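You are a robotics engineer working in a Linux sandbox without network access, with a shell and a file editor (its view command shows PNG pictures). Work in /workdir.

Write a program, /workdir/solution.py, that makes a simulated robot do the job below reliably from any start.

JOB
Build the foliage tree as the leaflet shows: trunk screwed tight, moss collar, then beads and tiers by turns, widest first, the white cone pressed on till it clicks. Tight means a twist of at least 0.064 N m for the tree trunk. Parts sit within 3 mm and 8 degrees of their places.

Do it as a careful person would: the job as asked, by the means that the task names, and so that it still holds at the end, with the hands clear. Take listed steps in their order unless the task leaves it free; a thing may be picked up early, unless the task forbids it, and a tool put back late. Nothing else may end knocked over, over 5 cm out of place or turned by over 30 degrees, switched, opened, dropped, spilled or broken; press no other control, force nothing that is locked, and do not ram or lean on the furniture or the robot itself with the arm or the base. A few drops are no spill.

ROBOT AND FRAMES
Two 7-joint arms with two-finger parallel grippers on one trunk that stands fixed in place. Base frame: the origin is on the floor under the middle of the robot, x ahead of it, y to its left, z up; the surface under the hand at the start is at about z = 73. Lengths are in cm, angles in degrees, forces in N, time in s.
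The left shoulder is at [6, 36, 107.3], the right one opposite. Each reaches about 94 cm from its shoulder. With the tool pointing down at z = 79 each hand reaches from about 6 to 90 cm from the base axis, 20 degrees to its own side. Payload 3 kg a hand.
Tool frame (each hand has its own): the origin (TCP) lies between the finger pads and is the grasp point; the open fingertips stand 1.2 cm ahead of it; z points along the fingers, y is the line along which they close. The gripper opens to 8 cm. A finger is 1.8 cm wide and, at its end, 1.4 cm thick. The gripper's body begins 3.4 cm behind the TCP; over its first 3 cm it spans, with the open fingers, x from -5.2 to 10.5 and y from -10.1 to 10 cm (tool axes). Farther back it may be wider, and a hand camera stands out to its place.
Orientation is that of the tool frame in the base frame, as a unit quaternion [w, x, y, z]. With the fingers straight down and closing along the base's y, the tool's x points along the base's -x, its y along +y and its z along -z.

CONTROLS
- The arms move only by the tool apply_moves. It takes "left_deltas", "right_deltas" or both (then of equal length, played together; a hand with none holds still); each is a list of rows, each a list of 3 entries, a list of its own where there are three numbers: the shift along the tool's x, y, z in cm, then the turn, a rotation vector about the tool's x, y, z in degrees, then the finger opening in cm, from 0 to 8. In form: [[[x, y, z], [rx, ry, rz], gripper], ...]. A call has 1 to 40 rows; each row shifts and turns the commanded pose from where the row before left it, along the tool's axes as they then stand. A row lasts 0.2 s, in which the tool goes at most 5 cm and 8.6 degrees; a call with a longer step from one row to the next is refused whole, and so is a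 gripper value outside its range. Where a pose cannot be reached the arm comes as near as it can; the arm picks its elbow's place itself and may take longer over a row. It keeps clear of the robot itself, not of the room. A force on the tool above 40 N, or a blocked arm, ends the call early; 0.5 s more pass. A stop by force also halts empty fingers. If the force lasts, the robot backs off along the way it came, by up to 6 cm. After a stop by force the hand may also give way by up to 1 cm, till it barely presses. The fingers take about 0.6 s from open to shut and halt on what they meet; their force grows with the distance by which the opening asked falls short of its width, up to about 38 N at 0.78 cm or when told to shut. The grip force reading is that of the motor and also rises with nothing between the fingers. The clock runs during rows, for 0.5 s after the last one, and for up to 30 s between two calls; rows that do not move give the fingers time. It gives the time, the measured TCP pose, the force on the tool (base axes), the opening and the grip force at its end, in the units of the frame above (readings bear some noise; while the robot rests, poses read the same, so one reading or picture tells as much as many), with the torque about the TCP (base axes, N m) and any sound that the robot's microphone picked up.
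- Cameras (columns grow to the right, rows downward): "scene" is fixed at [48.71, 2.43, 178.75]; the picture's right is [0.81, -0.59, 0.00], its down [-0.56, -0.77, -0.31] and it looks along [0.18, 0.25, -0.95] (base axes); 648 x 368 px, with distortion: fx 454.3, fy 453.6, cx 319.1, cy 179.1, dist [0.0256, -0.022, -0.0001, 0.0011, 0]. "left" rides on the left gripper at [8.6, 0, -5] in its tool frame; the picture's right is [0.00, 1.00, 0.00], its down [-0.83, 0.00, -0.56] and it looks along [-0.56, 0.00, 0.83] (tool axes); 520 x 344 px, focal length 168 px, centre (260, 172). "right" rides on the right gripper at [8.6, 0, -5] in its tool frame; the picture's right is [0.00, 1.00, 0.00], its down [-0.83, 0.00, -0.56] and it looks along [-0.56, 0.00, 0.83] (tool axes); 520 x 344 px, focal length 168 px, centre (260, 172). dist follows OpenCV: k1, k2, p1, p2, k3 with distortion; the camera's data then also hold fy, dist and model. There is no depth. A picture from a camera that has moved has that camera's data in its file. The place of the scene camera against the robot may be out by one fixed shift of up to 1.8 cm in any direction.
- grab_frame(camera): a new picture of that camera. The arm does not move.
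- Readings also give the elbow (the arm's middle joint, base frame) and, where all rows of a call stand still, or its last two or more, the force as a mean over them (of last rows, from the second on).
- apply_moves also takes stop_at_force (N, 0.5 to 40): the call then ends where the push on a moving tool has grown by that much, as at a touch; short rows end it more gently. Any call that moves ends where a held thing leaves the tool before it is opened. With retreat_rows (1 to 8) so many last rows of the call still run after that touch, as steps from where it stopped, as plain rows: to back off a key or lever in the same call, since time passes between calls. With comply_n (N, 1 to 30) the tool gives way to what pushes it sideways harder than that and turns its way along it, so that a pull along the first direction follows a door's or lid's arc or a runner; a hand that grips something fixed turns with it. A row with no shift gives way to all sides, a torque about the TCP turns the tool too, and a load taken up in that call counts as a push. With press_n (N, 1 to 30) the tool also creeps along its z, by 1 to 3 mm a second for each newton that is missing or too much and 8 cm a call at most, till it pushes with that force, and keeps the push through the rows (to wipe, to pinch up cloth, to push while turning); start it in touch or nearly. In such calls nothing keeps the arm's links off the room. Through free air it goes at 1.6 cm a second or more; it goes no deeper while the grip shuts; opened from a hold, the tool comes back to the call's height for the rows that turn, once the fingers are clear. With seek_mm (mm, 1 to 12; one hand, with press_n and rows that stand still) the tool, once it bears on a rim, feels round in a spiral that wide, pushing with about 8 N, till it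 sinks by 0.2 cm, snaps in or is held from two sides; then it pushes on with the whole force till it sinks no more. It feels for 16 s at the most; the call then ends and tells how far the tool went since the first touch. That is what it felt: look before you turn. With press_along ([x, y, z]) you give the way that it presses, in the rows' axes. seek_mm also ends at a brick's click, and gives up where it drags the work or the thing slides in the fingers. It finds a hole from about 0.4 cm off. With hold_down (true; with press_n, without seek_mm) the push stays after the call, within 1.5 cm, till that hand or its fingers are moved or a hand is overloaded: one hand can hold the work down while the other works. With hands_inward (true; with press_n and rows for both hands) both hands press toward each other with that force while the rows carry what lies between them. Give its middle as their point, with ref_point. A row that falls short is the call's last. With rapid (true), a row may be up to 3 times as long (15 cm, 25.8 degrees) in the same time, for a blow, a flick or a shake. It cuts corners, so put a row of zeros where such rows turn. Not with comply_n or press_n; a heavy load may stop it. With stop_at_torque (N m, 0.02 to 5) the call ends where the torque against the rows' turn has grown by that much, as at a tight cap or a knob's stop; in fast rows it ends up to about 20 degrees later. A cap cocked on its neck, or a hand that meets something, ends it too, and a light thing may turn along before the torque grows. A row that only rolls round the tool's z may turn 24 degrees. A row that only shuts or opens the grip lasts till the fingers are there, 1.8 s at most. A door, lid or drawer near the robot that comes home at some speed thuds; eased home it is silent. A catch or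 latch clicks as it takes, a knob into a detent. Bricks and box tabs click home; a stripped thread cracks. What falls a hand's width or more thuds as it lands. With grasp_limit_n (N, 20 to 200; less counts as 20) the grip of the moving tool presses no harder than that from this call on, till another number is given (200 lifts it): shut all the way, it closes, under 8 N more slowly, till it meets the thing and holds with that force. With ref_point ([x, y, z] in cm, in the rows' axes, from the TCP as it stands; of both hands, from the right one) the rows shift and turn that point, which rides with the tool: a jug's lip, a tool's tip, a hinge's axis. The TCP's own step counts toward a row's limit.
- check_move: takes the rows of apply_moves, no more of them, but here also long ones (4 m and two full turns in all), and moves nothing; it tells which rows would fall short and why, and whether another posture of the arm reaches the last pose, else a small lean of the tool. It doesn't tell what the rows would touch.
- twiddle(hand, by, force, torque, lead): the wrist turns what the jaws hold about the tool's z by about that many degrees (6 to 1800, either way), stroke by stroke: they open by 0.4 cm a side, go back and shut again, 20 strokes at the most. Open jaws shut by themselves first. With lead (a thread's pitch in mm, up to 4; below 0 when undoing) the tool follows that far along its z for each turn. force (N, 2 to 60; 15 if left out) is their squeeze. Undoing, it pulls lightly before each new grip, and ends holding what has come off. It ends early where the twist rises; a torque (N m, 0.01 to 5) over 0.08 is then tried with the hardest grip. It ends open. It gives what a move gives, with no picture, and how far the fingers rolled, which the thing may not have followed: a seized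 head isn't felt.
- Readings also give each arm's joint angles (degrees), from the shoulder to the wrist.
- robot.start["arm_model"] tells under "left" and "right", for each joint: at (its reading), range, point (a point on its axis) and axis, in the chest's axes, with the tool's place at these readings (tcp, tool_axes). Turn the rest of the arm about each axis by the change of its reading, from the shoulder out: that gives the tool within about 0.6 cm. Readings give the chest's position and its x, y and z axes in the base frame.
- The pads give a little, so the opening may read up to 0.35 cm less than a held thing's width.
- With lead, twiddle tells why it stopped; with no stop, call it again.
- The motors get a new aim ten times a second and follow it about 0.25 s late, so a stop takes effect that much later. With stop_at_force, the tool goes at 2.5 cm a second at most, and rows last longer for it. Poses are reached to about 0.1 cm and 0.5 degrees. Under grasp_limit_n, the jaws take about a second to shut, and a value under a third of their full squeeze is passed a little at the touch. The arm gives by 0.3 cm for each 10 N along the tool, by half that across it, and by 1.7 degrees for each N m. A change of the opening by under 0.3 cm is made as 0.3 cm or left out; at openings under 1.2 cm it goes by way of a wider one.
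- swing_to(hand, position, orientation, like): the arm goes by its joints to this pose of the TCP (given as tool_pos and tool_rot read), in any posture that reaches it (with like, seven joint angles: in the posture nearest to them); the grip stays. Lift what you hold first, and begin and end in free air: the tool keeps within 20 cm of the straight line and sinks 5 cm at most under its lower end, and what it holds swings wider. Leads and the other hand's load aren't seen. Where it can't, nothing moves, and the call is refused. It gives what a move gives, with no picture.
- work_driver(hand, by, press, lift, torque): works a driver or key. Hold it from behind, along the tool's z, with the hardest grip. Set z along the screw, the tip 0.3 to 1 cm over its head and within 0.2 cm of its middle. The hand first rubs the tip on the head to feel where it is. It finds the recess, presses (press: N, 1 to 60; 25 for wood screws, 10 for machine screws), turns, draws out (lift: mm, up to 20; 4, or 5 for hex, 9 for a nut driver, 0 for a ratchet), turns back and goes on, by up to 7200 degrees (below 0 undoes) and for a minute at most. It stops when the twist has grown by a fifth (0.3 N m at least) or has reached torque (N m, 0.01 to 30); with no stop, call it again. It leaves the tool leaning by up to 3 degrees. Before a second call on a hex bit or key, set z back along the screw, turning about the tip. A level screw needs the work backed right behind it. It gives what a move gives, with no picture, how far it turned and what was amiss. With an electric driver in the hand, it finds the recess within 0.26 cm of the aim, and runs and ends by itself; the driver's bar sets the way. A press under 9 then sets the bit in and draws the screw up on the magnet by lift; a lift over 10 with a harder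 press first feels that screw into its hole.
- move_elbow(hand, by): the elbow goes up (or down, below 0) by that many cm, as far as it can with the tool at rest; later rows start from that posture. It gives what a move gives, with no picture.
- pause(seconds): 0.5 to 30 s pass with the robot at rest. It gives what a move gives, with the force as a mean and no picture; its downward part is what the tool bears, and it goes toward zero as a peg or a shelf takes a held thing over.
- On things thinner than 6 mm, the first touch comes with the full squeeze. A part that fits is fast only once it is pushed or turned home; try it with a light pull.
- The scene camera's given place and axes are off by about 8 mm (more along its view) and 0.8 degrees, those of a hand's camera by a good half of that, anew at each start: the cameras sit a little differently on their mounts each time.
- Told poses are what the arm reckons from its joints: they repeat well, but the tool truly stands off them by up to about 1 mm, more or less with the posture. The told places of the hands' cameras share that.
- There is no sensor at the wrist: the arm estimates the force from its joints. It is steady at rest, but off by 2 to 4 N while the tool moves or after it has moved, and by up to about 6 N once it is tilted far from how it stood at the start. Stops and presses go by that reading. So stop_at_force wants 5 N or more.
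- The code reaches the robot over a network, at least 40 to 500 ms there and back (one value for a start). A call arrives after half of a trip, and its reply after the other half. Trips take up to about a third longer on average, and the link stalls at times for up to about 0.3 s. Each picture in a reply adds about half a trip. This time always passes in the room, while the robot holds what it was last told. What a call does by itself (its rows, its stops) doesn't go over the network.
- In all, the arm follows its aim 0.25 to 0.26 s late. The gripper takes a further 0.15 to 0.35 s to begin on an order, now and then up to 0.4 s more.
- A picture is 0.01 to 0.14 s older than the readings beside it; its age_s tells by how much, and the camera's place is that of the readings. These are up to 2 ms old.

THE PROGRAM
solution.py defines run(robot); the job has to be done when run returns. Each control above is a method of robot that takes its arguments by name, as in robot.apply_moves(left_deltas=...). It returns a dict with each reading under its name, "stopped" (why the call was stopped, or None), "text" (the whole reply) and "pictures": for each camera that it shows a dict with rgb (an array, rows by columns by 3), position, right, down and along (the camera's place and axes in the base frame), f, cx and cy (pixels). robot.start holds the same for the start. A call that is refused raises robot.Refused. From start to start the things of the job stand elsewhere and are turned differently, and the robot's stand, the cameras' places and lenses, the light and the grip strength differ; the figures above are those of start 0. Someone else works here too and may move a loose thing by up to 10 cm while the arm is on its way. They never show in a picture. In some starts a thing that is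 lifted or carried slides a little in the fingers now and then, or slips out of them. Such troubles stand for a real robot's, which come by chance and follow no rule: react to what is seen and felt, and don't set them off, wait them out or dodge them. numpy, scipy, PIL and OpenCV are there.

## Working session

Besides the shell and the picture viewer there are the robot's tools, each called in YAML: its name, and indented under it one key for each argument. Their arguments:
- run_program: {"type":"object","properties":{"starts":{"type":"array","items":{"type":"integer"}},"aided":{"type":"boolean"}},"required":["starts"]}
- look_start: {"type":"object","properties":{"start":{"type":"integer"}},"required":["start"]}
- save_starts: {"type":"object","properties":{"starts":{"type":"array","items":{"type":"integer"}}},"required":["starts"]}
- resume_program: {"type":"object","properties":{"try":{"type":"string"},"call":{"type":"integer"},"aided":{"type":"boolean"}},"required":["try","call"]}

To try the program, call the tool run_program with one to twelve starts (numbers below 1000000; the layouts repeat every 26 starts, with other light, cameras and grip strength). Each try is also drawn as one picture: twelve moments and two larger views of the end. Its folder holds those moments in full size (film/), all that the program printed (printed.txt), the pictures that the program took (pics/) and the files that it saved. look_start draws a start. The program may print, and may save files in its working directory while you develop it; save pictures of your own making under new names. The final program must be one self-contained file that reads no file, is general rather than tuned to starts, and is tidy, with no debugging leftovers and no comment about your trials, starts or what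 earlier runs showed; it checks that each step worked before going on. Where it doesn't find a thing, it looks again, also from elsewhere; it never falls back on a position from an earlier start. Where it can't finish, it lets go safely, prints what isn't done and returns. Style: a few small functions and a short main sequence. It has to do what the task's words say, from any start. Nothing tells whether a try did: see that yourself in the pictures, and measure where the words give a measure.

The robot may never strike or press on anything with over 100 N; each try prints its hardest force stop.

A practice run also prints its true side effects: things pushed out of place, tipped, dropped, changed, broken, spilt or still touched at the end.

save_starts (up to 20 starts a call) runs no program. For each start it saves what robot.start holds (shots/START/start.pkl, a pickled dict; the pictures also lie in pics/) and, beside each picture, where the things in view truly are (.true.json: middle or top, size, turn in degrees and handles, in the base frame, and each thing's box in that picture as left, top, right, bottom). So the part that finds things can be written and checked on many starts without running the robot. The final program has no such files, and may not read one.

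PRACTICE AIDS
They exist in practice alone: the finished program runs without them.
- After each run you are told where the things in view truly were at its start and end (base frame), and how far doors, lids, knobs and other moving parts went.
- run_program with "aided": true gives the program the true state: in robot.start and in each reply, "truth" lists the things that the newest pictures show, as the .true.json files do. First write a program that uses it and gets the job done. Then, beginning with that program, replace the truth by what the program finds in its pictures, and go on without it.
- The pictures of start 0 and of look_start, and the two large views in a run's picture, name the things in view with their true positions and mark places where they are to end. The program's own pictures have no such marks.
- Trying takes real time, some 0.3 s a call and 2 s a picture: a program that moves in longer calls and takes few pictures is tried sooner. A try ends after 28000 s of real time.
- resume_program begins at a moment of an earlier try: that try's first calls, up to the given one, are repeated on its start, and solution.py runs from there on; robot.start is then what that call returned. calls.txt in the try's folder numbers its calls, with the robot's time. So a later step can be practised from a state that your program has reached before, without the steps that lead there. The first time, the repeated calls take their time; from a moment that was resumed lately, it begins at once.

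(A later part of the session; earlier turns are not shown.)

```bash
cd /workdir; cat runs/030_start314/notes.txt | tail -30; cat src/z_debug.py; cat build.sh
```

```text
FIT inspect/sight_trunk trunk pic27 score 0.83 foot [67.48 27.66 78.1 ] moved [-0.02 -0.03  0.  ] axis [0. 0. 1.] err [-0.12  0.16] top 0.00 tilt 0
INSPECTED done 10 base [67.49 27.67]
  #209 2222s apply survey/look_down [66.42, 23.71, 103.04] gap 8.0 F [1.1, 0.8, -1.6] q [10, 8, 2, 120, -6, 38, -164] 
  #210 2224s swing survey/look_down [57.76, 25.72, 103.11] gap 8.0 F [-1.1, 0.0, -0.7] q [16, -9, -6, 146, -24, 14, -149] 
  #211 2225s pause survey/look_down [57.77, 25.71, 103.13] gap 8.0 F [-0.8, -0.3, -1.0] q [16, -9, -6, 146, -24, 14, -149] 
  #213 2227s swing survey/look_down [57.59, 54.43, 103.1] gap 8.0 F [0.5, -0.4, -1.5] q [-16, -6, -5, 144, -11, 12, -167] 
  #214 2228s pause survey/look_down [57.57, 54.35, 103.07] gap 8.0 F [0.2, 0.3, -0.3] q [-16, -6, -5, 144, -11, 12, -166] 
  #216 2231s swing survey/look_down [57.9, -2.81, 103.13] gap 8.0 F [-0.9, -0.6, -0.4] q [26, 11, 13, 117, -40, 34, -112] 
  #217 2232s pause survey/look_down [57.9, -2.81, 103.13] gap 8.0 F [-0.9, -0.7, -0.5] q [26, 11, 13, 117, -40, 34, -112] 
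Traceback (most recent call last):
  File "solution.py", line 1153, in run
    try: _run(LOG)
         ~~~~^^^^^
  File "solution.py", line 1043, in run
    job.advance()
    ~~~~~~~~~~~^^
  File "solution.py", line 931, in advance
    self.survey(sighted)
    ~~~~~~~~~~~^^^^^^^^^
  File "solution.py", line 1114, in new
    r = old(self, *a, **k)
  File "solution.py", line 620, in survey
    self.find_stray(kind)
    ~~~~~~~~~~~~~~~^^^^^^
  File "solution.py", line 1135, in _new_stray
    n, m = len(_SPOTS), len(self.loose); _stray(self, kind); top = max(_SPOTS[n:], key=lambda s: float(s.split(':')[1])); del _SPOTS[n:]
                                                                   ~~~^^^^^^^^^^^^^^^^^^^^^^^^^^^^^^^^^^^^^^^^^^^^^^^^^^
ValueError: max() iterable argument is empty

CPU 7.184799548


# ---------------------------------------------------------------- development logging
import pickle as _pickle, sys as _sys, time as _time, traceback as _tb
np.set_printoptions(precision=2, suppress=True, linewidth=200)
_LINES = []
_NAMES = {"moss collar": "moss collar", "spacer bead": "bead", "white cone topper": "white cone", "tree trunk": "trunk", "concrete tree base": "base",
          **{k + " tier": k + " tier" for k in ("widest", "wide", "middle", "narrow", "narrowest")}}
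def note(*a):
    _LINES.append(' '.join(map(str, a)))
def _where():
    f = _sys._getframe(2); out = []
    while f:
        n = f.f_code.co_name
        if n in dir(Job) and n not in ('advance', '__init__') or n == 'solve_mount': out.append(n)
        f = f.f_back
    return '/'.join(out[::-1])
class Logged:
    def __init__(s, robot):
        s.r = robot; s.start = robot.start; s.Refused = robot.Refused; s.last = robot.start; s.log = []; s.n = 0; s.fits = []
        s.truth = robot.start.get('truth')
    def __getattr__(s, name):
        def f(**kw):
            s.n += 1
            try: r = getattr(s.r, name)(**kw)
            except s.Refused as e:
                note(f'  #{s.n} {name} REFUSED {e}'); raise
            if r.get('truth') is not None: s.truth = r['truth']
            if name == 'grab_frame':
                p = r['pictures'][kw['camera']]
                s.log.append(dict(n=s.n, tag=_where(), cam=kw['camera'], done=JOB.done, mount=JOB.arm.mount, floor=JOB.floor, held=JOB.held and (JOB.held.kind.name, JOB.held.ends),
                                  pic={k: (cv2.imencode('.png', v)[1] if k == 'rgb' else v) for k, v in p.items()},
                                  state={k: v for k, v in s.last.items() if k not in ('pictures', 'truth', 'text', 'arm_model')}, truth=r.get('truth')))
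            elif name != 'check_move':
                s.last = r
                extra = [l for l in r['text'].split('\n') if not l.startswith(('left', 'right', 'chest', 'clock', 'truth', 'stops so far'))]
                h = 'right' if 'right_deltas' in kw or kw.get('hand') == 'right' or name == 'pause' and JOB.arm.side == 'right' else 'left'
                note(f"  #{s.n} {r['clock']:.0f}s {name[:5]} {_where()[-24:]} {r[h+'_tool_pos']} gap {r[h+'_finger_gap']} F {r[h+'_force']} q {[round(a) for a in r[h+'_joint angles']]}", ' | '.join(e[:70] for e in extra))
            return r
        return f
    def save(s):
        open('notes.txt', 'w').write('\n'.join(_LINES) + '\n')
        _pickle.dump(dict(log=s.log, fits=s.fits, start={k: v for k, v in s.start.items() if k != 'pictures'}), open('log.pkl', 'wb'))
def _true(kind, near):
    c = [t for t in LOG.truth or [] if _NAMES.get(t['name']) == kind.name]
    if not c: return ''
    t = min(c, key=lambda t: np.linalg.norm(np.array(t['centre']) - near.ends.mean(0)))
    return f"err {(near.ends.mean(0) - t['centre'])[:2]} top {near.ends[:, 2].max() - t['foot_top_z'][1]:.2f} tilt {t['tilt']}"
_fit = fit
def fit(views, part, *a, **k):
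    p, sc = _fit(views, part, *a, **k); w = _where()
    if 'solve_mount' not in w:
        note(f'FIT {w} {p.kind.name} pic{len(LOG.log) - 1} score {sc:.2f} foot {p.foot} moved {p.foot - part.foot} axis {p.axis}', _true(p.kind, p))
        LOG.fits.append(dict(tag=w, pic=len(LOG.log) - 1, views=len(views), kind=p.kind.name, start=part.ends, ends=p.ends, score=sc))
    return p, sc
_solve = solve_mount
def solve_mount(views, target, mount):
    m, w = _solve(views, target, mount); note('MOUNT', m[:3], np.degrees(m[3:] - mount[3:]), 'worst %.1f' % w, 'floor %.2f' % target.foot[2]); return m, w
def _wrap(name, after=None):
    old = getattr(Job, name)
    def new(self, *a, **k):
        r = old(self, *a, **k)
        if after: after(self, a, r)
        return r
    setattr(Job, name, new)
_init = Job.__init__
def _new_init(self, robot):
    global JOB
    JOB = self; _init(self, robot)
Job.__init__ = _new_init
_wrap('spot', lambda j, a, r: _SPOTS.append(f'{a[0].name[:9]}({r[0][0]:.1f},{r[0][1]:.1f}):{r[1]:.2f}'))
_SPOTS = []
_wrap('survey', lambda j, a, r: (note(f'SURVEY done={j.done} pic{len(LOG.log) - 1}', *_SPOTS), _SPOTS.clear()))
_wrap('find_board', lambda j, a, r: note('BOARD', j.middle, j.half, j.ahead, j.wood))
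_swing = Arm.swing
def _new_swing(self, stances, high):
    r = _swing(self, stances, high)
    if 'look' not in _where(): note('SWING', _where(), r and f'room {r.room:.1f} z {r.rot[:, 2]} y {r.rot[:, 1]} q {r.posture.round()}')
    return r
Arm.swing = _new_swing
_stray = Job.find_stray
def _new_stray(self, kind):
    n, m = len(_SPOTS), len(self.loose); _stray(self, kind); top = max(_SPOTS[n:], key=lambda s: float(s.split(':')[1])); del _SPOTS[n:]
    _SPOTS.append(f'[stray {top} {self.loose[m:] and self.loose[-1].foot}]')
Job.find_stray = _new_stray
_wrap('examine', lambda j, a, r: note('EXAMINED', r.kind.name, r.foot, r.axis, _true(r.kind, r)))
_wrap('inspect', lambda j, a, r: note('INSPECTED done', j.done, 'base', j.base))
_wrap('touch_off', lambda j, a, r: note('TOUCHED', j.held.kind.name, 'slid %.2f' % ((j.source.in_tool(*_TOOK[-1]).foot - j.held.foot) @ j.arm.rot[2]), j.load.foot))
_TOOK = []
_wrap('seize', lambda j, a, r: _TOOK.append((j.arm.pos, j.arm.rot)))
_wrap('glide', lambda j, a, r: note('GLIDE', a[0].kind.name, r, j.arm.pos, j.arm.joints))
_wrap('change_hands', lambda j, a, r: note('HANDS', j.arm.side))
_wrap('lower', lambda j, a, r: note('LOWERED', a[0].kind.name, j.load.foot, 'goal', a[0].foot))
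_print = print
def print(*a):
    note('PRINT', *a); _print(f'[{LOG.n}]', *a)
_run = run
def run(robot):
    global LOG
    LOG = Logged(robot); t = _time.process_time()
    try: _run(LOG)
    except Exception as e: note(_tb.format_exc()); _print("CRASH", repr(e))
    finally: note('CPU', _time.process_time() - t); LOG.save()
#!/bin/bash
cd /workdir; cat src/[a-d]_*.py $1 $2 > solution.py; python -m py_compile solution.py; rm -rf __pycache__; wc -l solution.py
```

```bash
cd /workdir; cat src/a_head.py src/b_vision.py
```

```text
"""Builds the foliage tree with the nearer arm, guided by that hand's camera. Lengths are in cm, angles in degrees.

Each round checks the last step at the tree, looks over the board afresh and does the next thing, so a part that has
slipped out or been moved is simply found again. Parts that the growing tree would shield are first set aside.
"""
from collections import namedtuple
from contextlib import suppress
from copy import copy
from itertools import islice, product

import cv2
import numpy as np
from scipy.optimize import least_squares
from scipy.spatial.transform import Rotation, Slerp
from scipy.stats import qmc

UP = np.array([0.0, 0.0, 1.0])
LEVEL = np.eye(3)[:2]


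class Setback(Exception):
    """A step that went wrong; a fresh look at the board may mend it."""


class OutOfReach(Setback):
    """The arm has no posture for what is wanted."""


def require(condition, complaint):
    if not condition:
        raise Setback(complaint)


def best(findings):
    """Of findings that end in a score, the best one."""
    return max(findings, key=lambda finding: finding[-1])


def unit(vector):
    return vector / np.linalg.norm(vector)


def bearing(vector):
    return np.degrees(np.arctan2(vector[1], vector[0]))


def compass(bearings):
    """Level unit vectors."""
    angles = np.radians(bearings)
    return np.stack([np.cos(angles), np.sin(angles), 0 * angles], -1)


def turning(start, end):
    """The least rotation that takes one direction to another."""
    return Rotation.align_vectors(end, start)[0].as_matrix()


def apart(a, b):
    """Distance seen from above."""
    return np.linalg.norm(a[..., :2] - b[..., :2], axis=-1)


# ------------------------------------------------------------------------------------------------------------ the kit

# All parts are round. rest: how high the foot (of a tier, its hub's) stands over the board; width: between the
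# fingers; tips: the fingertips' level over the foot; profile: (radius, level) along the part's surface.
Kind = namedtuple("Kind", "name colours radius height rest width tips profile")


def drum(radius, height):
    """The profile of a ring with bevelled edges."""
    return (0, 0), (radius - 0.17, 0), (radius, 0.17), (radius, height - 0.17), (radius - 0.17, height), (0, height)


def tier(name, colour, radius, rest):
    return Kind(name + " tier", (colour,), radius, 1.4, rest, 2.85, 0.8, ((1.4, 1.35), (0.86, 1.35), (0.86, 0.4)))


BASE = Kind("base", ("grey", "lime", "brown"), 5.6, 4.0, 0, 11.2, 0, ((0, 0), (4.45, 0), (5.7, 3.5), (5.4, 4), (0, 4)))
TRUNK = Kind("trunk", ("brown",), 0.8, 15.2, 0, 1.6, 11.4,
             ((0, 0), (0.76, 0), (0.76, 13.85), (0.62, 14), (0.36, 14), (0.36, 15.1), (0.26, 15.2), (0, 15.2)))
TIP, FOOT = ((0.76, 11.5),) + TRUNK.profile[2:], ((0, 0), (0.66, 0), (0.76, 0.1), (0.76, 2))  # the trunk's ends
COLLAR = Kind("moss collar", ("lime",), 2.7, 1.0, 0, 5.25, 0.2, drum(2.7, 1.0))
BEAD = Kind("bead", ("brown",), 1.3, 1.2, 0, 2.6, 0.2, drum(1.3, 1.2))
TIERS = (tier("widest", "green", 7.5, 0.9), tier("wide", "teal", 6.4, 0.3), tier("middle", "green", 5.3, 0.9),
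         tier("narrow", "teal", 4.3, 0.3), tier("narrowest", "green", 3.3, 0.8))
CROWN = TIERS[0]._replace(colours=("green", "teal", "brown"))
CONE = Kind("white cone", ("gold",), 1.05, 4.2, 0, 2.1, 0.2,
            ((0, 0), (0.9, 0), (1, 0.1), (1, 3.3), (0.6, 4.1), (0, 4.2)))
ORDER = (TRUNK, COLLAR) + tuple(kind for each in TIERS for kind in (BEAD, each)) + (CONE,)
TABLE = 73.0  # about; the board's true level is felt
BOARD, HOLDER, STUD, SHOULDER = 1.1, 3.0, 1.4, 14.0  # heights; the last is where the trunk narrows to a pin


class Part(namedtuple("Part", "kind ends")):
    """A part with the middles of its foot and top."""

    foot = property(lambda self: self.ends[0])
    middle = property(lambda self: self.ends.mean(0))
    axis = property(lambda self: unit(self.ends[1] - self.ends[0]))
    stands = property(lambda self: self.axis[2] > 0.7)

    @classmethod
    def at(cls, kind, foot, axis=UP):
        return cls(kind, foot + np.outer([0, kind.height], axis))

    @classmethod
    def about(cls, kind, middle, axis):
        return cls.at(kind, middle - kind.height / 2 * axis, axis)

    def in_tool(self, pos, rot):
        return Part(self.kind, (self.ends - pos) @ rot)

    def padded(self, wider, higher=0.0):
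        return Part(self.kind._replace(radius=self.kind.radius + wider), self.ends + higher * UP)

    def short_of(self, part):
        """A tier that another part lies on or against is in the fingers' way only as far out as that part."""
        excess = self.kind.radius - max(apart(self.foot, part.middle) - 0.8, 1.5)
        return self.padded(-excess) if self.kind in TIERS and excess > 0 else self


def columns(parts):
    """Upright cylinders (x, y, radius, top) that cover the parts. A tier's leaves lie lower than its hub."""
    return [(x, y, part.kind.radius, z - 0.6 * (part.kind.rest > 0) + part.kind.radius * (not part.stands))
            for part in parts for x, y, z in np.linspace(*part.ends[::-1], 1 if part.stands else 8)]


# ------------------------------------------------------------------------------------------------------------- vision

# Tones (see View) less that of the board's wood.
COLOURS = {"wood": (0, 0, 0.02), "shade": (0.06, 0.05, -0.3), "table": (1.05, 0.49, -0.16), "lime": (1, -0.4, -0.03),
           "green": (0.8, 0, -0.32), "teal": (1.5, 0.2, -0.12), "grey": (0.36, 0.22, -0.08),
           "brown": (-0.35, 0, -0.42), "gold": (-0.45, -0.5, -0.26)}
WOOD = np.array([-0.36, -0.28, 2.58])
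PITCH = 0.25
SCATTER = np.r_[np.zeros((1, 5)), 2 * qmc.Halton(5, scramble=False).random(1500) - 1]


class View:
    """A picture of the hand camera, as tones (greenness, blueness, brightness), with the tool pose it was taken at."""

    def __init__(self, picture, pos, rot, mount):
        red, green, blue = np.log(cv2.GaussianBlur(picture["rgb"].astype(np.float32), (0, 0), 0.6) + 12).T
        self.tone = np.ascontiguousarray(np.array([3 * (green - red), blue - green, green / 2]).T)
        self.focal, self.centre = picture["f"], np.array([picture["cx"], picture["cy"]]) - 0.5
        self.pos, self.rot, self.colour = pos, rot, None
        self.remount(mount)
        self.open = np.ones(self.tone.shape[:2], np.float32)
        self.open[int(self.project(pos + rot @ [1.3, 0, 1.6])[1]):] = 0  # the fingers

    def remount(self, mount):
        """Set the camera's place and turn (a rotation vector) in the tool frame."""
        self.eye, self.axes = self.pos + self.rot @ mount[:3], self.rot @ Rotation.from_rotvec(mount[3:]).as_matrix()

    def project(self, points):
        seen = (points - self.eye) @ self.axes
        return (self.focal * seen[..., :2] / seen[..., 2:].clip(0.1) + self.centre).astype(np.float32)

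    def read(self, image, points):
        return cv2.remap(image, self.project(points), None, cv2.INTER_LINEAR)

    def without(self, hidden, floor):
        """The same view, blind to the columns given."""
        view = copy(self)
        view.open = self.open.copy()
        for x, y, radius, top in hidden:
            rims = np.concatenate([[x, y, z] + (radius + 0.5) * compass(np.arange(0, 360, 24)) for z in (floor, top)])
            cv2.fillConvexPoly(view.open, cv2.convexHull(self.project(rims).astype(np.int32)), 0)
        return view

    def name_colours(self, wood):
        self.colour = np.argmin([np.sum((self.tone - wood - tone) ** 2, 2) for tone in COLOURS.values()], 0)

    def shows(self, colours):
        """Where the colours show. In dull light plain brown looks much like shade."""
        weights = [1 if name in colours else 0.35 * (name == "shade" and colours == ("brown",)) for name in COLOURS]
        return np.float32(weights)[self.colour] * self.open


def chart(middle, reach, level):
    """A level grid of points."""
    x, y = np.meshgrid(*(np.arange(m - r, m + r, PITCH) for m, r in zip(middle[:2], reach)))
    return np.dstack([x, y, np.full_like(x, level)])


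def wood_patch(view, grid):
    """The outline (a rectangle's corners) and the tone of the largest patch of light wood on the grid, or None."""
    tone = view.read(view.tone, grid)
    warm = (tone @ [1, 2, 0] < 0.1) & (tone[..., 2] > 2.3) & (view.read(view.open, grid) > 0.9)
    patches = cv2.connectedComponents(cv2.morphologyEx(np.uint8(warm), cv2.MORPH_OPEN, np.ones((5, 5))))[1]
    wood = (np.linalg.norm((tone - WOOD) * [1, 1, 0.3], axis=2) < 0.33) & (patches > 0)
    patch = patches == np.bincount(patches[wood], minlength=1).argmax()
    if np.sum(patch & wood) * PITCH ** 2 < 300:
        return None
    glare = tone[patch] @ [-1 / 3, 0, 2]
    unclipped = tone[patch][glare <= max(5.55, np.percentile(glare, 20))]
    return cv2.boxPoints(cv2.minAreaRect(np.float32(grid[patch][:, :2]))), np.median(unclipped, 0)


def likeness(views, kind, grid, span=0.0, heading=0.0):
    """For each grid point: the share of the kind's colours on a disc (drawn out by span), less that around it."""
    radius = max(0.92 * kind.radius, 0.8)
    x, y = (chart((0, 0), [span + radius + 2] * 2, 0)[1:, 1:, :2] @ compass([heading, heading + 90])[:, :2].T).T
    out = np.hypot((np.abs(x) - span).clip(0), y).T - radius
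    seen = sum(view.read(view.open, grid) for view in views)
    share = sum(view.read(view.shows(kind.colours), grid) for view in views) / np.maximum(seen, min(2, len(views)))
    inside, around = out < 0, (out > 0.3) & (out < 1.6)
    return cv2.filter2D(share, -1, inside / inside.sum() - around / around.sum())


def is_home(views, part, wood):
    """Whether the part shows beside the trunk where it should be. Its tone tells it from the part under it."""
    radius, sides = (0.95, np.arange(0, 51, 10)) if part.kind is CONE else (1.05, np.arange(30, 81, 10))
    rims = (radius * compass(bearing(view.eye - part.foot) + np.array([sides, -sides])) for view in views)
    tones = [view.read(view.tone, part.foot + 0.9 * UP + rim) for view, rim in zip(views, rims)]
    greenness, blueness, _ = np.median(tones, (0, 1, 2)) - wood
    return greenness > 0.6 if part.kind in TIERS else greenness < 0.38 if part.kind is BEAD else blueness < -0.1


def strokes(part, eye):
    """The part's outline as seen from eye, in short strokes: offsets from its axis, levels (0 to 1) and weights."""
    height = (eye - part.foot) @ part.axis
    out = eye - part.foot - height * part.axis
    profile, along = np.array(part.kind.profile, float), np.linspace(0, 1, 7)
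    rise = np.diff(profile, axis=0)
    # A band of the surface faces the eye where swing * cos(angle) + lift > 0.
    swing = rise[:, 1] * np.linalg.norm(out)
    lift = -rise[:, 0] * (height - profile[:-1, 1]) - rise[:, 1] * profile[:-1, 0]
    lines, weights = [], []
    for i, (radius, level) in enumerate(profile[:-1]):
        for angle in (np.arange(8 if i else 0)[:, None] + along) * np.pi / 4:
            before, after = swing[i - 1:i + 1, None] * np.cos(angle[1:] - np.pi / 48) + lift[i - 1:i + 1, None] > 0
            lines.append(np.broadcast_arrays(radius, level, angle))
            weights.append(((before | after) if part.kind in TIERS else (before ^ after)) * radius * np.pi / 4)
        pieces = int(1 + np.hypot(*rise[i]) / 2) if swing[i] > abs(lift[i]) else 0
        for share, side in product((np.arange(pieces)[:, None] + along) / max(pieces, 1), (-1, 1)):
            angle = np.full(7, side * np.arccos(-lift[i] / swing[i]))
            lines.append([*(profile[i] + share[:, None] * rise[i]).T, angle])
            weights.append(np.full(6, np.hypot(*rise[i]) / pieces))
    shown = np.sum(weights, 1) > 0
    radius, level, angle = np.array(lines)[shown].transpose(1, 0, 2)[..., None]
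    offsets = radius * (np.cos(angle) * unit(out) + np.sin(angle) * np.cross(part.axis, unit(out)))
    return offsets, level / part.kind.height, np.array(weights)[shown] / np.sum(weights)


def contrast(view, part, tries, gap):
    """How strongly the tone changes across the outline, with the part's ends at each of the tries."""
    offsets, levels, weights = strokes(part, view.eye)
    along = np.diff(view.project(part.foot + levels * (part.ends[1] - part.foot) + offsets), axis=1).reshape(-1, 2)
    across = np.float32(gap * along[:, ::-1] * [1, -1] / (np.linalg.norm(along, axis=1, keepdims=True) + 1e-6))
    offsets, levels = ((a[:, 1:] + a[:, :-1]).reshape(-1, a.shape[2]) / 2 for a in (offsets, levels))
    pixels = view.project(tries[:, :1] + levels * (tries[:, 1:] - tries[:, :1]) + offsets)
    one, other = (cv2.remap(view.tone, side, None, cv2.INTER_LINEAR, borderMode=cv2.BORDER_REPLICATE)
                  for side in (pixels + across, pixels - across))
    step = (one - other).reshape(len(tries), *weights.shape, 3)
    step *= weights[..., None] / np.sqrt(np.linalg.norm(step, axis=3, keepdims=True) + 1e-3)
    return np.linalg.norm(step.sum(2), axis=2).sum(1)


def fit(views, part, shifts=(), tilt=0.0, pivot=0.5, profile=None):
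    """Shift and tilt (up to that slope) the part till its outline lies on the views' edges. Returns it and a score."""
    kind, across = part.kind, np.linalg.svd([part.axis])[2][1:]
    ways = np.array([np.outer([1, 1], way) for way in shifts]
                    + [np.outer([-pivot, 1 - pivot], tilt * kind.height * way) for way in across if tilt])
    part = Part(kind._replace(profile=profile or kind.profile), part.ends)
    for spread, gap, count in ((1, 2.2, 300 * len(ways)), (0.3, 1.5, 400), (0.1, 1.5, 200), (0.03, 1.5, 200)):
        tries = part.ends + spread * np.tensordot(SCATTER[:count, :len(ways)], ways, 1)
        score = np.mean([contrast(view, part, tries, gap) for view in views], 0)
        part = Part(part.kind, tries[score.argmax()])
    return Part.about(kind, part.middle, part.axis), score.max()


def solve_mount(views, target, mount):
    """The camera's true mount, from views of one part whose level is known, and how far the views disagree."""
    told, seen = mount, np.zeros((len(views), 3))

    def misfit(guess):
        for each in views:
            each.remount(guess[:6])
        due = np.array([(np.r_[guess[6:], target.middle[2]] - each.eye) @ each.axes for each in views])
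        range_due, range_seen = (np.linalg.norm(points, axis=1, keepdims=True) for points in (due, seen))
        return np.r_[np.ravel(due / range_due - seen / range_seen) / 0.002, np.log(range_due / range_seen)[:, 0] / 0.01,
                     (guess[:6] - told) / np.repeat([0.5, 0.008], 3)]

    for reach in (1.2, 0.3, 0.15):
        for i, view in enumerate(views):
            found, score = fit([view], target, [*(reach * LEVEL), reach / 2 * unit(view.eye - target.foot)])
            require(score > 0.4, f"the {target.kind.name} has gone from its place")
            seen[i] = (found.middle - view.eye) @ view.axes
        solution = least_squares(misfit, np.r_[mount, target.foot[:2]], loss="soft_l1").x
        mount, worst = solution[:6], np.abs(misfit(solution)).max()
        target = Part.at(target.kind, np.r_[solution[6:], target.foot[2]])
    return mount, worst
```

```bash
cd /workdir; cat src/c_motion.py
```

```text
# ------------------------------------------------------------------------------------------------------------- motion

# Balls that cover the arm. Forearm: along it from the wrist, sideways, radius. Hand: tool x, y, z, radius.
FOREARM = np.array([(0, 0, 5.6), (0, 4, 5.6), (0, 7.5, 5.6), (-5, 9.5, 3.5), (-9, 9, 3.5), (-13, 8.5, 3.5),
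                    (-18, 5, 5), (-22, 0, 6), (-28, 0, 6), (-34, 0, 6)], float)
HAND = np.array([(0, 0, -24.5, 4.8), (0, 0, -20.7, 5), (0, 0, -16, 4.8), (0, 0, -13.5, 4.8), (0, 6.5, -13.5, 2.5),
                 (9.6, 0, -6.6, 2.2), (6, 0, -8.2, 1.5)]
                + [(0, y, z, r) for y in (-8, -5, -2, 2, 5, 8) for z, r in ((-5.7, 2.6), (-8, 3.2))])
YAWS = np.arange(-180, 180, 12.0)

# One of several tool poses offered: which, the room it leaves, the pose, and the joint angles high above it.
Stance = namedtuple("Stance", "index room pos rot posture")


def attitude(yaw, lean):
    """Tool axes for fingers down, the camera on the side yaw + 180, the hand leaning away from the camera's side."""
    angles = np.stack(np.broadcast_arrays(yaw, lean), -1)
    return Rotation.from_euler("ZY", angles, degrees=True).as_matrix() @ np.diag([-1.0, 1.0, -1.0])


def tip_drop(rot):
    """How far the lowest edge of the fingertips lies under the TCP."""
    return 1.2 * np.abs(rot[..., 2, 2]) + 0.9 * np.abs(rot[..., 2, 0])


def grips(part):
    """The TCP places and tool axes that hold the part, and a cost for each."""
    kind = part.kind
    if part.stands:
        choices, sink, up = (YAWS, np.arange(-20, 41, 10), [kind.tips]), 0, part.axis
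    else:
        along, sink, up = np.arange(kind.tips + 1.4, kind.tips / 3, -1.5), min(kind.radius - 0.2, 0.8), UP
        choices = bearing(part.axis) + np.array([0, 180]), np.arange(-30, 51, 10), along
    yaw, lean, along = (each.ravel() for each in np.meshgrid(*choices))
    places = part.foot + np.outer(along, part.axis) + np.outer(tip_drop(attitude(yaw, lean)) - sink, up)
    rots = turning(UP, up) @ attitude(yaw, lean)
    return places, rots, 0.025 * np.abs(lean - (0 if kind is TRUNK else 15)) - 0.05 * along + 12 * np.abs(rots[:, 2, 1])


class Arm:
    """One arm: its readings, its kinematics and its moves in the base frame."""

    pos = property(lambda self: np.array(self.state[self.side + "_tool_pos"]))
    rot = property(lambda self: Rotation.from_quat(np.roll(self.state[self.side + "_tool_rot"], -1)).as_matrix())
    gap = property(lambda self: self.state[self.side + "_finger_gap"])
    joints = property(lambda self: np.array(self.state[self.side + "_joint angles"]))

    def __init__(self, robot, side):
        self.robot, self.side, self.state, self.opening, self.snapped = robot, side, robot.start, 8.0, False
        model, camera = robot.start["arm_model"][side], robot.start["pictures"][side]
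        chest, axes = np.array(robot.start["chest position"]), np.array(robot.start["chest axes"])
        self.pivots, self.tcp0 = np.array(model["point"]) @ axes + chest, np.array(model["tcp"]) @ axes + chest
        self.axes0, self.rot0 = np.array(model["axis"]) @ axes, (np.array(model["tool_axes"]) @ axes).T
        self.joints0, self.limits = np.array(model["at"]), np.array(model["range"])
        self.shoulder = self.pivots[1]
        turn = Rotation.from_matrix(self.rot.T @ np.transpose([camera[axis] for axis in ("right", "down", "along")]))
        self.mount = np.r_[(camera["position"] - self.pos) @ self.rot, turn.as_rotvec()]

    def forward(self, joints):
        """Joint pivots and axes, TCP and tool axes for many postures."""
        rot, shift, pivots, axes = np.tile(np.eye(3), (len(joints), 1, 1)), 0.0, [], []
        for pivot, axis, angle in zip(self.pivots, self.axes0, np.radians(joints - self.joints0).T):
            pivots.append(rot @ pivot + shift)
            axes.append(rot @ axis)
            rot = rot @ Rotation.from_rotvec(angle[:, None] * axis).as_matrix()
            shift = pivots[-1] - rot @ pivot
        return np.stack(pivots, 1), np.stack(axes, 1), rot @ self.tcp0 + shift, rot @ self.rot0

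    def inverse(self, pos, rot, joints):
        """Postures near 'joints' for many poses, and how far each stays from the joint limits."""
        joints, mid = joints.copy(), self.limits[6].mean()
        for _ in range(16):
            pivots, axes, at, turned = self.forward(joints)
            miss = np.c_[(pos - at) / 20, Rotation.from_matrix(rot @ turned.swapaxes(1, 2)).as_rotvec()]
            jac = np.concatenate([np.cross(axes, at[:, None] - pivots) / 20, axes], 2)
            step = (jac @ np.linalg.solve(jac.swapaxes(1, 2) @ jac + 0.002 * np.eye(6), miss[..., None]))[..., 0]
            joints += np.degrees(step / np.maximum(1, 2 * np.abs(step).max(1, keepdims=True)))
            joints[:, 3] = joints[:, 3].clip(30, 170)
            joints[:, 6] = (joints[:, 6] - mid + 180) % 360 - 180 + mid
        spare = np.minimum(joints - self.limits[:, 0], self.limits[:, 1] - joints).min(1)
        spare = np.minimum(spare, 1.5 * (joints[:, 3] - 33))
        return joints, np.where(np.linalg.norm(miss, axis=1) < 0.005, spare, -99)

    def clearance(self, joints, opening, things, floor, wall):
        """The least gap between the arm and the things (as columns), the floor and the wall (a plane)."""
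        pivots, axes, pos, rot = self.forward(joints)
        along = axes[:, 4] * np.sign(np.sum(axes[:, 4] * (pivots[:, 4] - pivots[:, 3]), 1))[:, None]
        fingers = [(0, s * (opening / 2 + y), z, r) for s in (-1, 1) for y, z, r in ((0.7, 0, 1), (1.6, -2.2, 1.2))]
        hand, things = np.r_[HAND, fingers], np.array(things or [(0, 0, 0, 0)])
        balls = np.concatenate([pivots[:, None, 4] + FOREARM[:, :2] @ np.stack([along, -axes[:, 5]], 1),
                                pos[:, None] + hand[:, :3] @ rot.swapaxes(1, 2)], 1)
        out, over = apart(balls[:, :, None], things) - things[:, 2], balls[:, :, None, 2] - things[:, 3]
        gap = (np.hypot(out.clip(0), over.clip(0)) + np.maximum(out, over).clip(None, 0)).min(2)
        gap[:, :-4] = np.minimum(gap[:, :-4], balls[:, :-4, 2] - floor + 1)
        gap = np.minimum(gap, balls @ wall[:3] + wall[3]) - np.r_[FOREARM[:, 2], hand[:, 3]]
        return np.minimum(gap[:, :-4].min(1), 1 + 3 * gap[:, -4:].min(1))  # the fingers need less room

    def plan(self, places, rots, cost, high, opening, room):
        """The tool poses that the arm can come down to from the level 'high', as stances, best first."""
        index, elbow = np.repeat(np.arange(len(rots)), 3), np.tile([-35, 0, 35], len(rots))
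        pos, rot, sense = places[index], rots[index], self.axes0[0, 2]
        heading, seed = bearing((pos - self.shoulder).T), np.tile([0.0, 45, 0, 90, 0, 40, 0], (len(index), 1))
        seed[:, 0], seed[:, 2] = sense * heading - 0.7 * elbow, elbow
        seed[:, 6] = sense * (heading + 90 - bearing(rot[:, :, 1].T))
        low, spare_low = self.inverse(pos, rot, seed)
        above, spare = self.inverse(np.c_[pos[:, :2], np.full(len(pos), high)], rot, low)
        spare, gap = np.minimum(spare, spare_low), self.clearance(low, opening, *room)
        score = (np.minimum(gap, 3) + 0.1 * np.minimum(gap, 5) + 0.04 * np.minimum(spare, 25) - cost[index]
                 - 0.008 * np.abs(low[:, 2]) - 0.001 * np.abs(above - self.joints).max(1))
        return [Stance(index[i], gap[i], pos[i], rot[i], above[i])
                for i in np.argsort(-score) if spare[i] > 8 and gap[i] > 0.4]

    def has_way(self, pos, rot, room):
        """Whether the tool, once at the level of a pose, can go straight to it."""
        rots = Slerp([0, 15], Rotation.from_matrix([self.rot, rot]))(range(16)).as_matrix()
        joints, spare = self.inverse(np.linspace([*self.pos[:2], pos[2]], pos, 16), rots, np.tile(self.joints, (16, 1)))
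        smooth = np.abs(np.diff(joints, axis=0)).max() < 20
        return smooth and spare.min() > 10 and self.clearance(joints, self.gap, *room).min() > 1

    def call(self, control, **arguments):
        """Use one of the robot's controls. Returns why it stopped, or None."""
        self.state = getattr(self.robot, control)(**arguments)
        self.snapped |= "snap" in self.state["text"]
        return self.state["stopped"]

    def rows(self, rows, **options):
        return self.call("apply_moves", **{self.side + "_deltas": rows}, **options)

    def move(self, pos, rot=None, step=3.5, **options):
        """Go straight to a pose, 'step' cm a row. Returns why it stopped short, or None."""
        start, shift = self.rot, pos - self.pos
        turn = Rotation.from_matrix(start.T @ (start if rot is None else rot)).as_rotvec()
        n = int(max(1, np.ceil(np.linalg.norm(shift) / step), np.ceil(np.degrees(np.linalg.norm(turn)) / 7)))
        rows = [[((start @ Rotation.from_rotvec(turn * i / n).as_matrix()).T @ shift / n).tolist(),
                 np.degrees(turn / n).tolist(), float(self.opening)] for i in range(n)]
        return next(filter(None, (self.rows(rows[i:i + 40], **options) for i in range(0, n, 40))), None)

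    def go(self, pos, rot=None, force=12):
        """A move among the things, which ends at any touch."""
        require(not self.move(pos, rot, stop_at_force=force), self.state["stopped"])

    def rise(self, level):
        require(self.pos[2] > level - 1 or not self.move(np.r_[self.pos[:2], level]), self.state["stopped"])

    def feel(self, drop, step=0.25, force=6):
        """Go down slowly till the hand or its load touches."""
        return self.move(self.pos - drop * UP, step=step, stop_at_force=force)

    def rest(self):
        self.call("pause", seconds=0.5)

    def settle(self, pos, rot, point=(0, 0, 0)):
        """Bring a point of the tool to pos as exactly as the arm can."""
        for turn in (rot, None):
            self.go(pos - (self.rot if turn is None else turn) @ point, turn)
            self.rest()
            if apart(self.pos + self.rot @ point, pos) < 0.07:
                break

    def swing(self, stances, high):
        """Go, at the level 'high', to over the first stance that there is a way to. Returns that stance, or None."""
        for stance in islice(stances, 20):
            self.rise(high)
            quaternion = np.roll(Rotation.from_matrix(stance.rot).as_quat(), 1)
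            with suppress(self.robot.Refused):
                stopped = self.call("swing_to", hand=self.side, position=np.r_[stance.pos[:2], high].tolist(),
                                    orientation=quaternion.tolist(), like=stance.posture.tolist())
                require(not stopped, stopped)
                return stance
        return None

    def park(self, high):
        """Rise to the level 'high' and draw back toward the shoulder."""
        self.move(np.r_[self.pos[:2], max(high, self.pos[2])])
        self.move(self.shoulder + [38, np.copysign(6, self.shoulder[1]), 1])

    def grip(self, opening):
        self.opening = min(opening, 8)
        self.rows([[[0, 0, 0], [0, 0, 0], float(self.opening)]])

    def look(self):
        self.rest()
        return View(self.robot.grab_frame(camera=self.side)["pictures"][self.side], self.pos, self.rot, self.mount)

    def look_from(self, pos, rot):
        self.go(pos, rot)
        return self.look()
```

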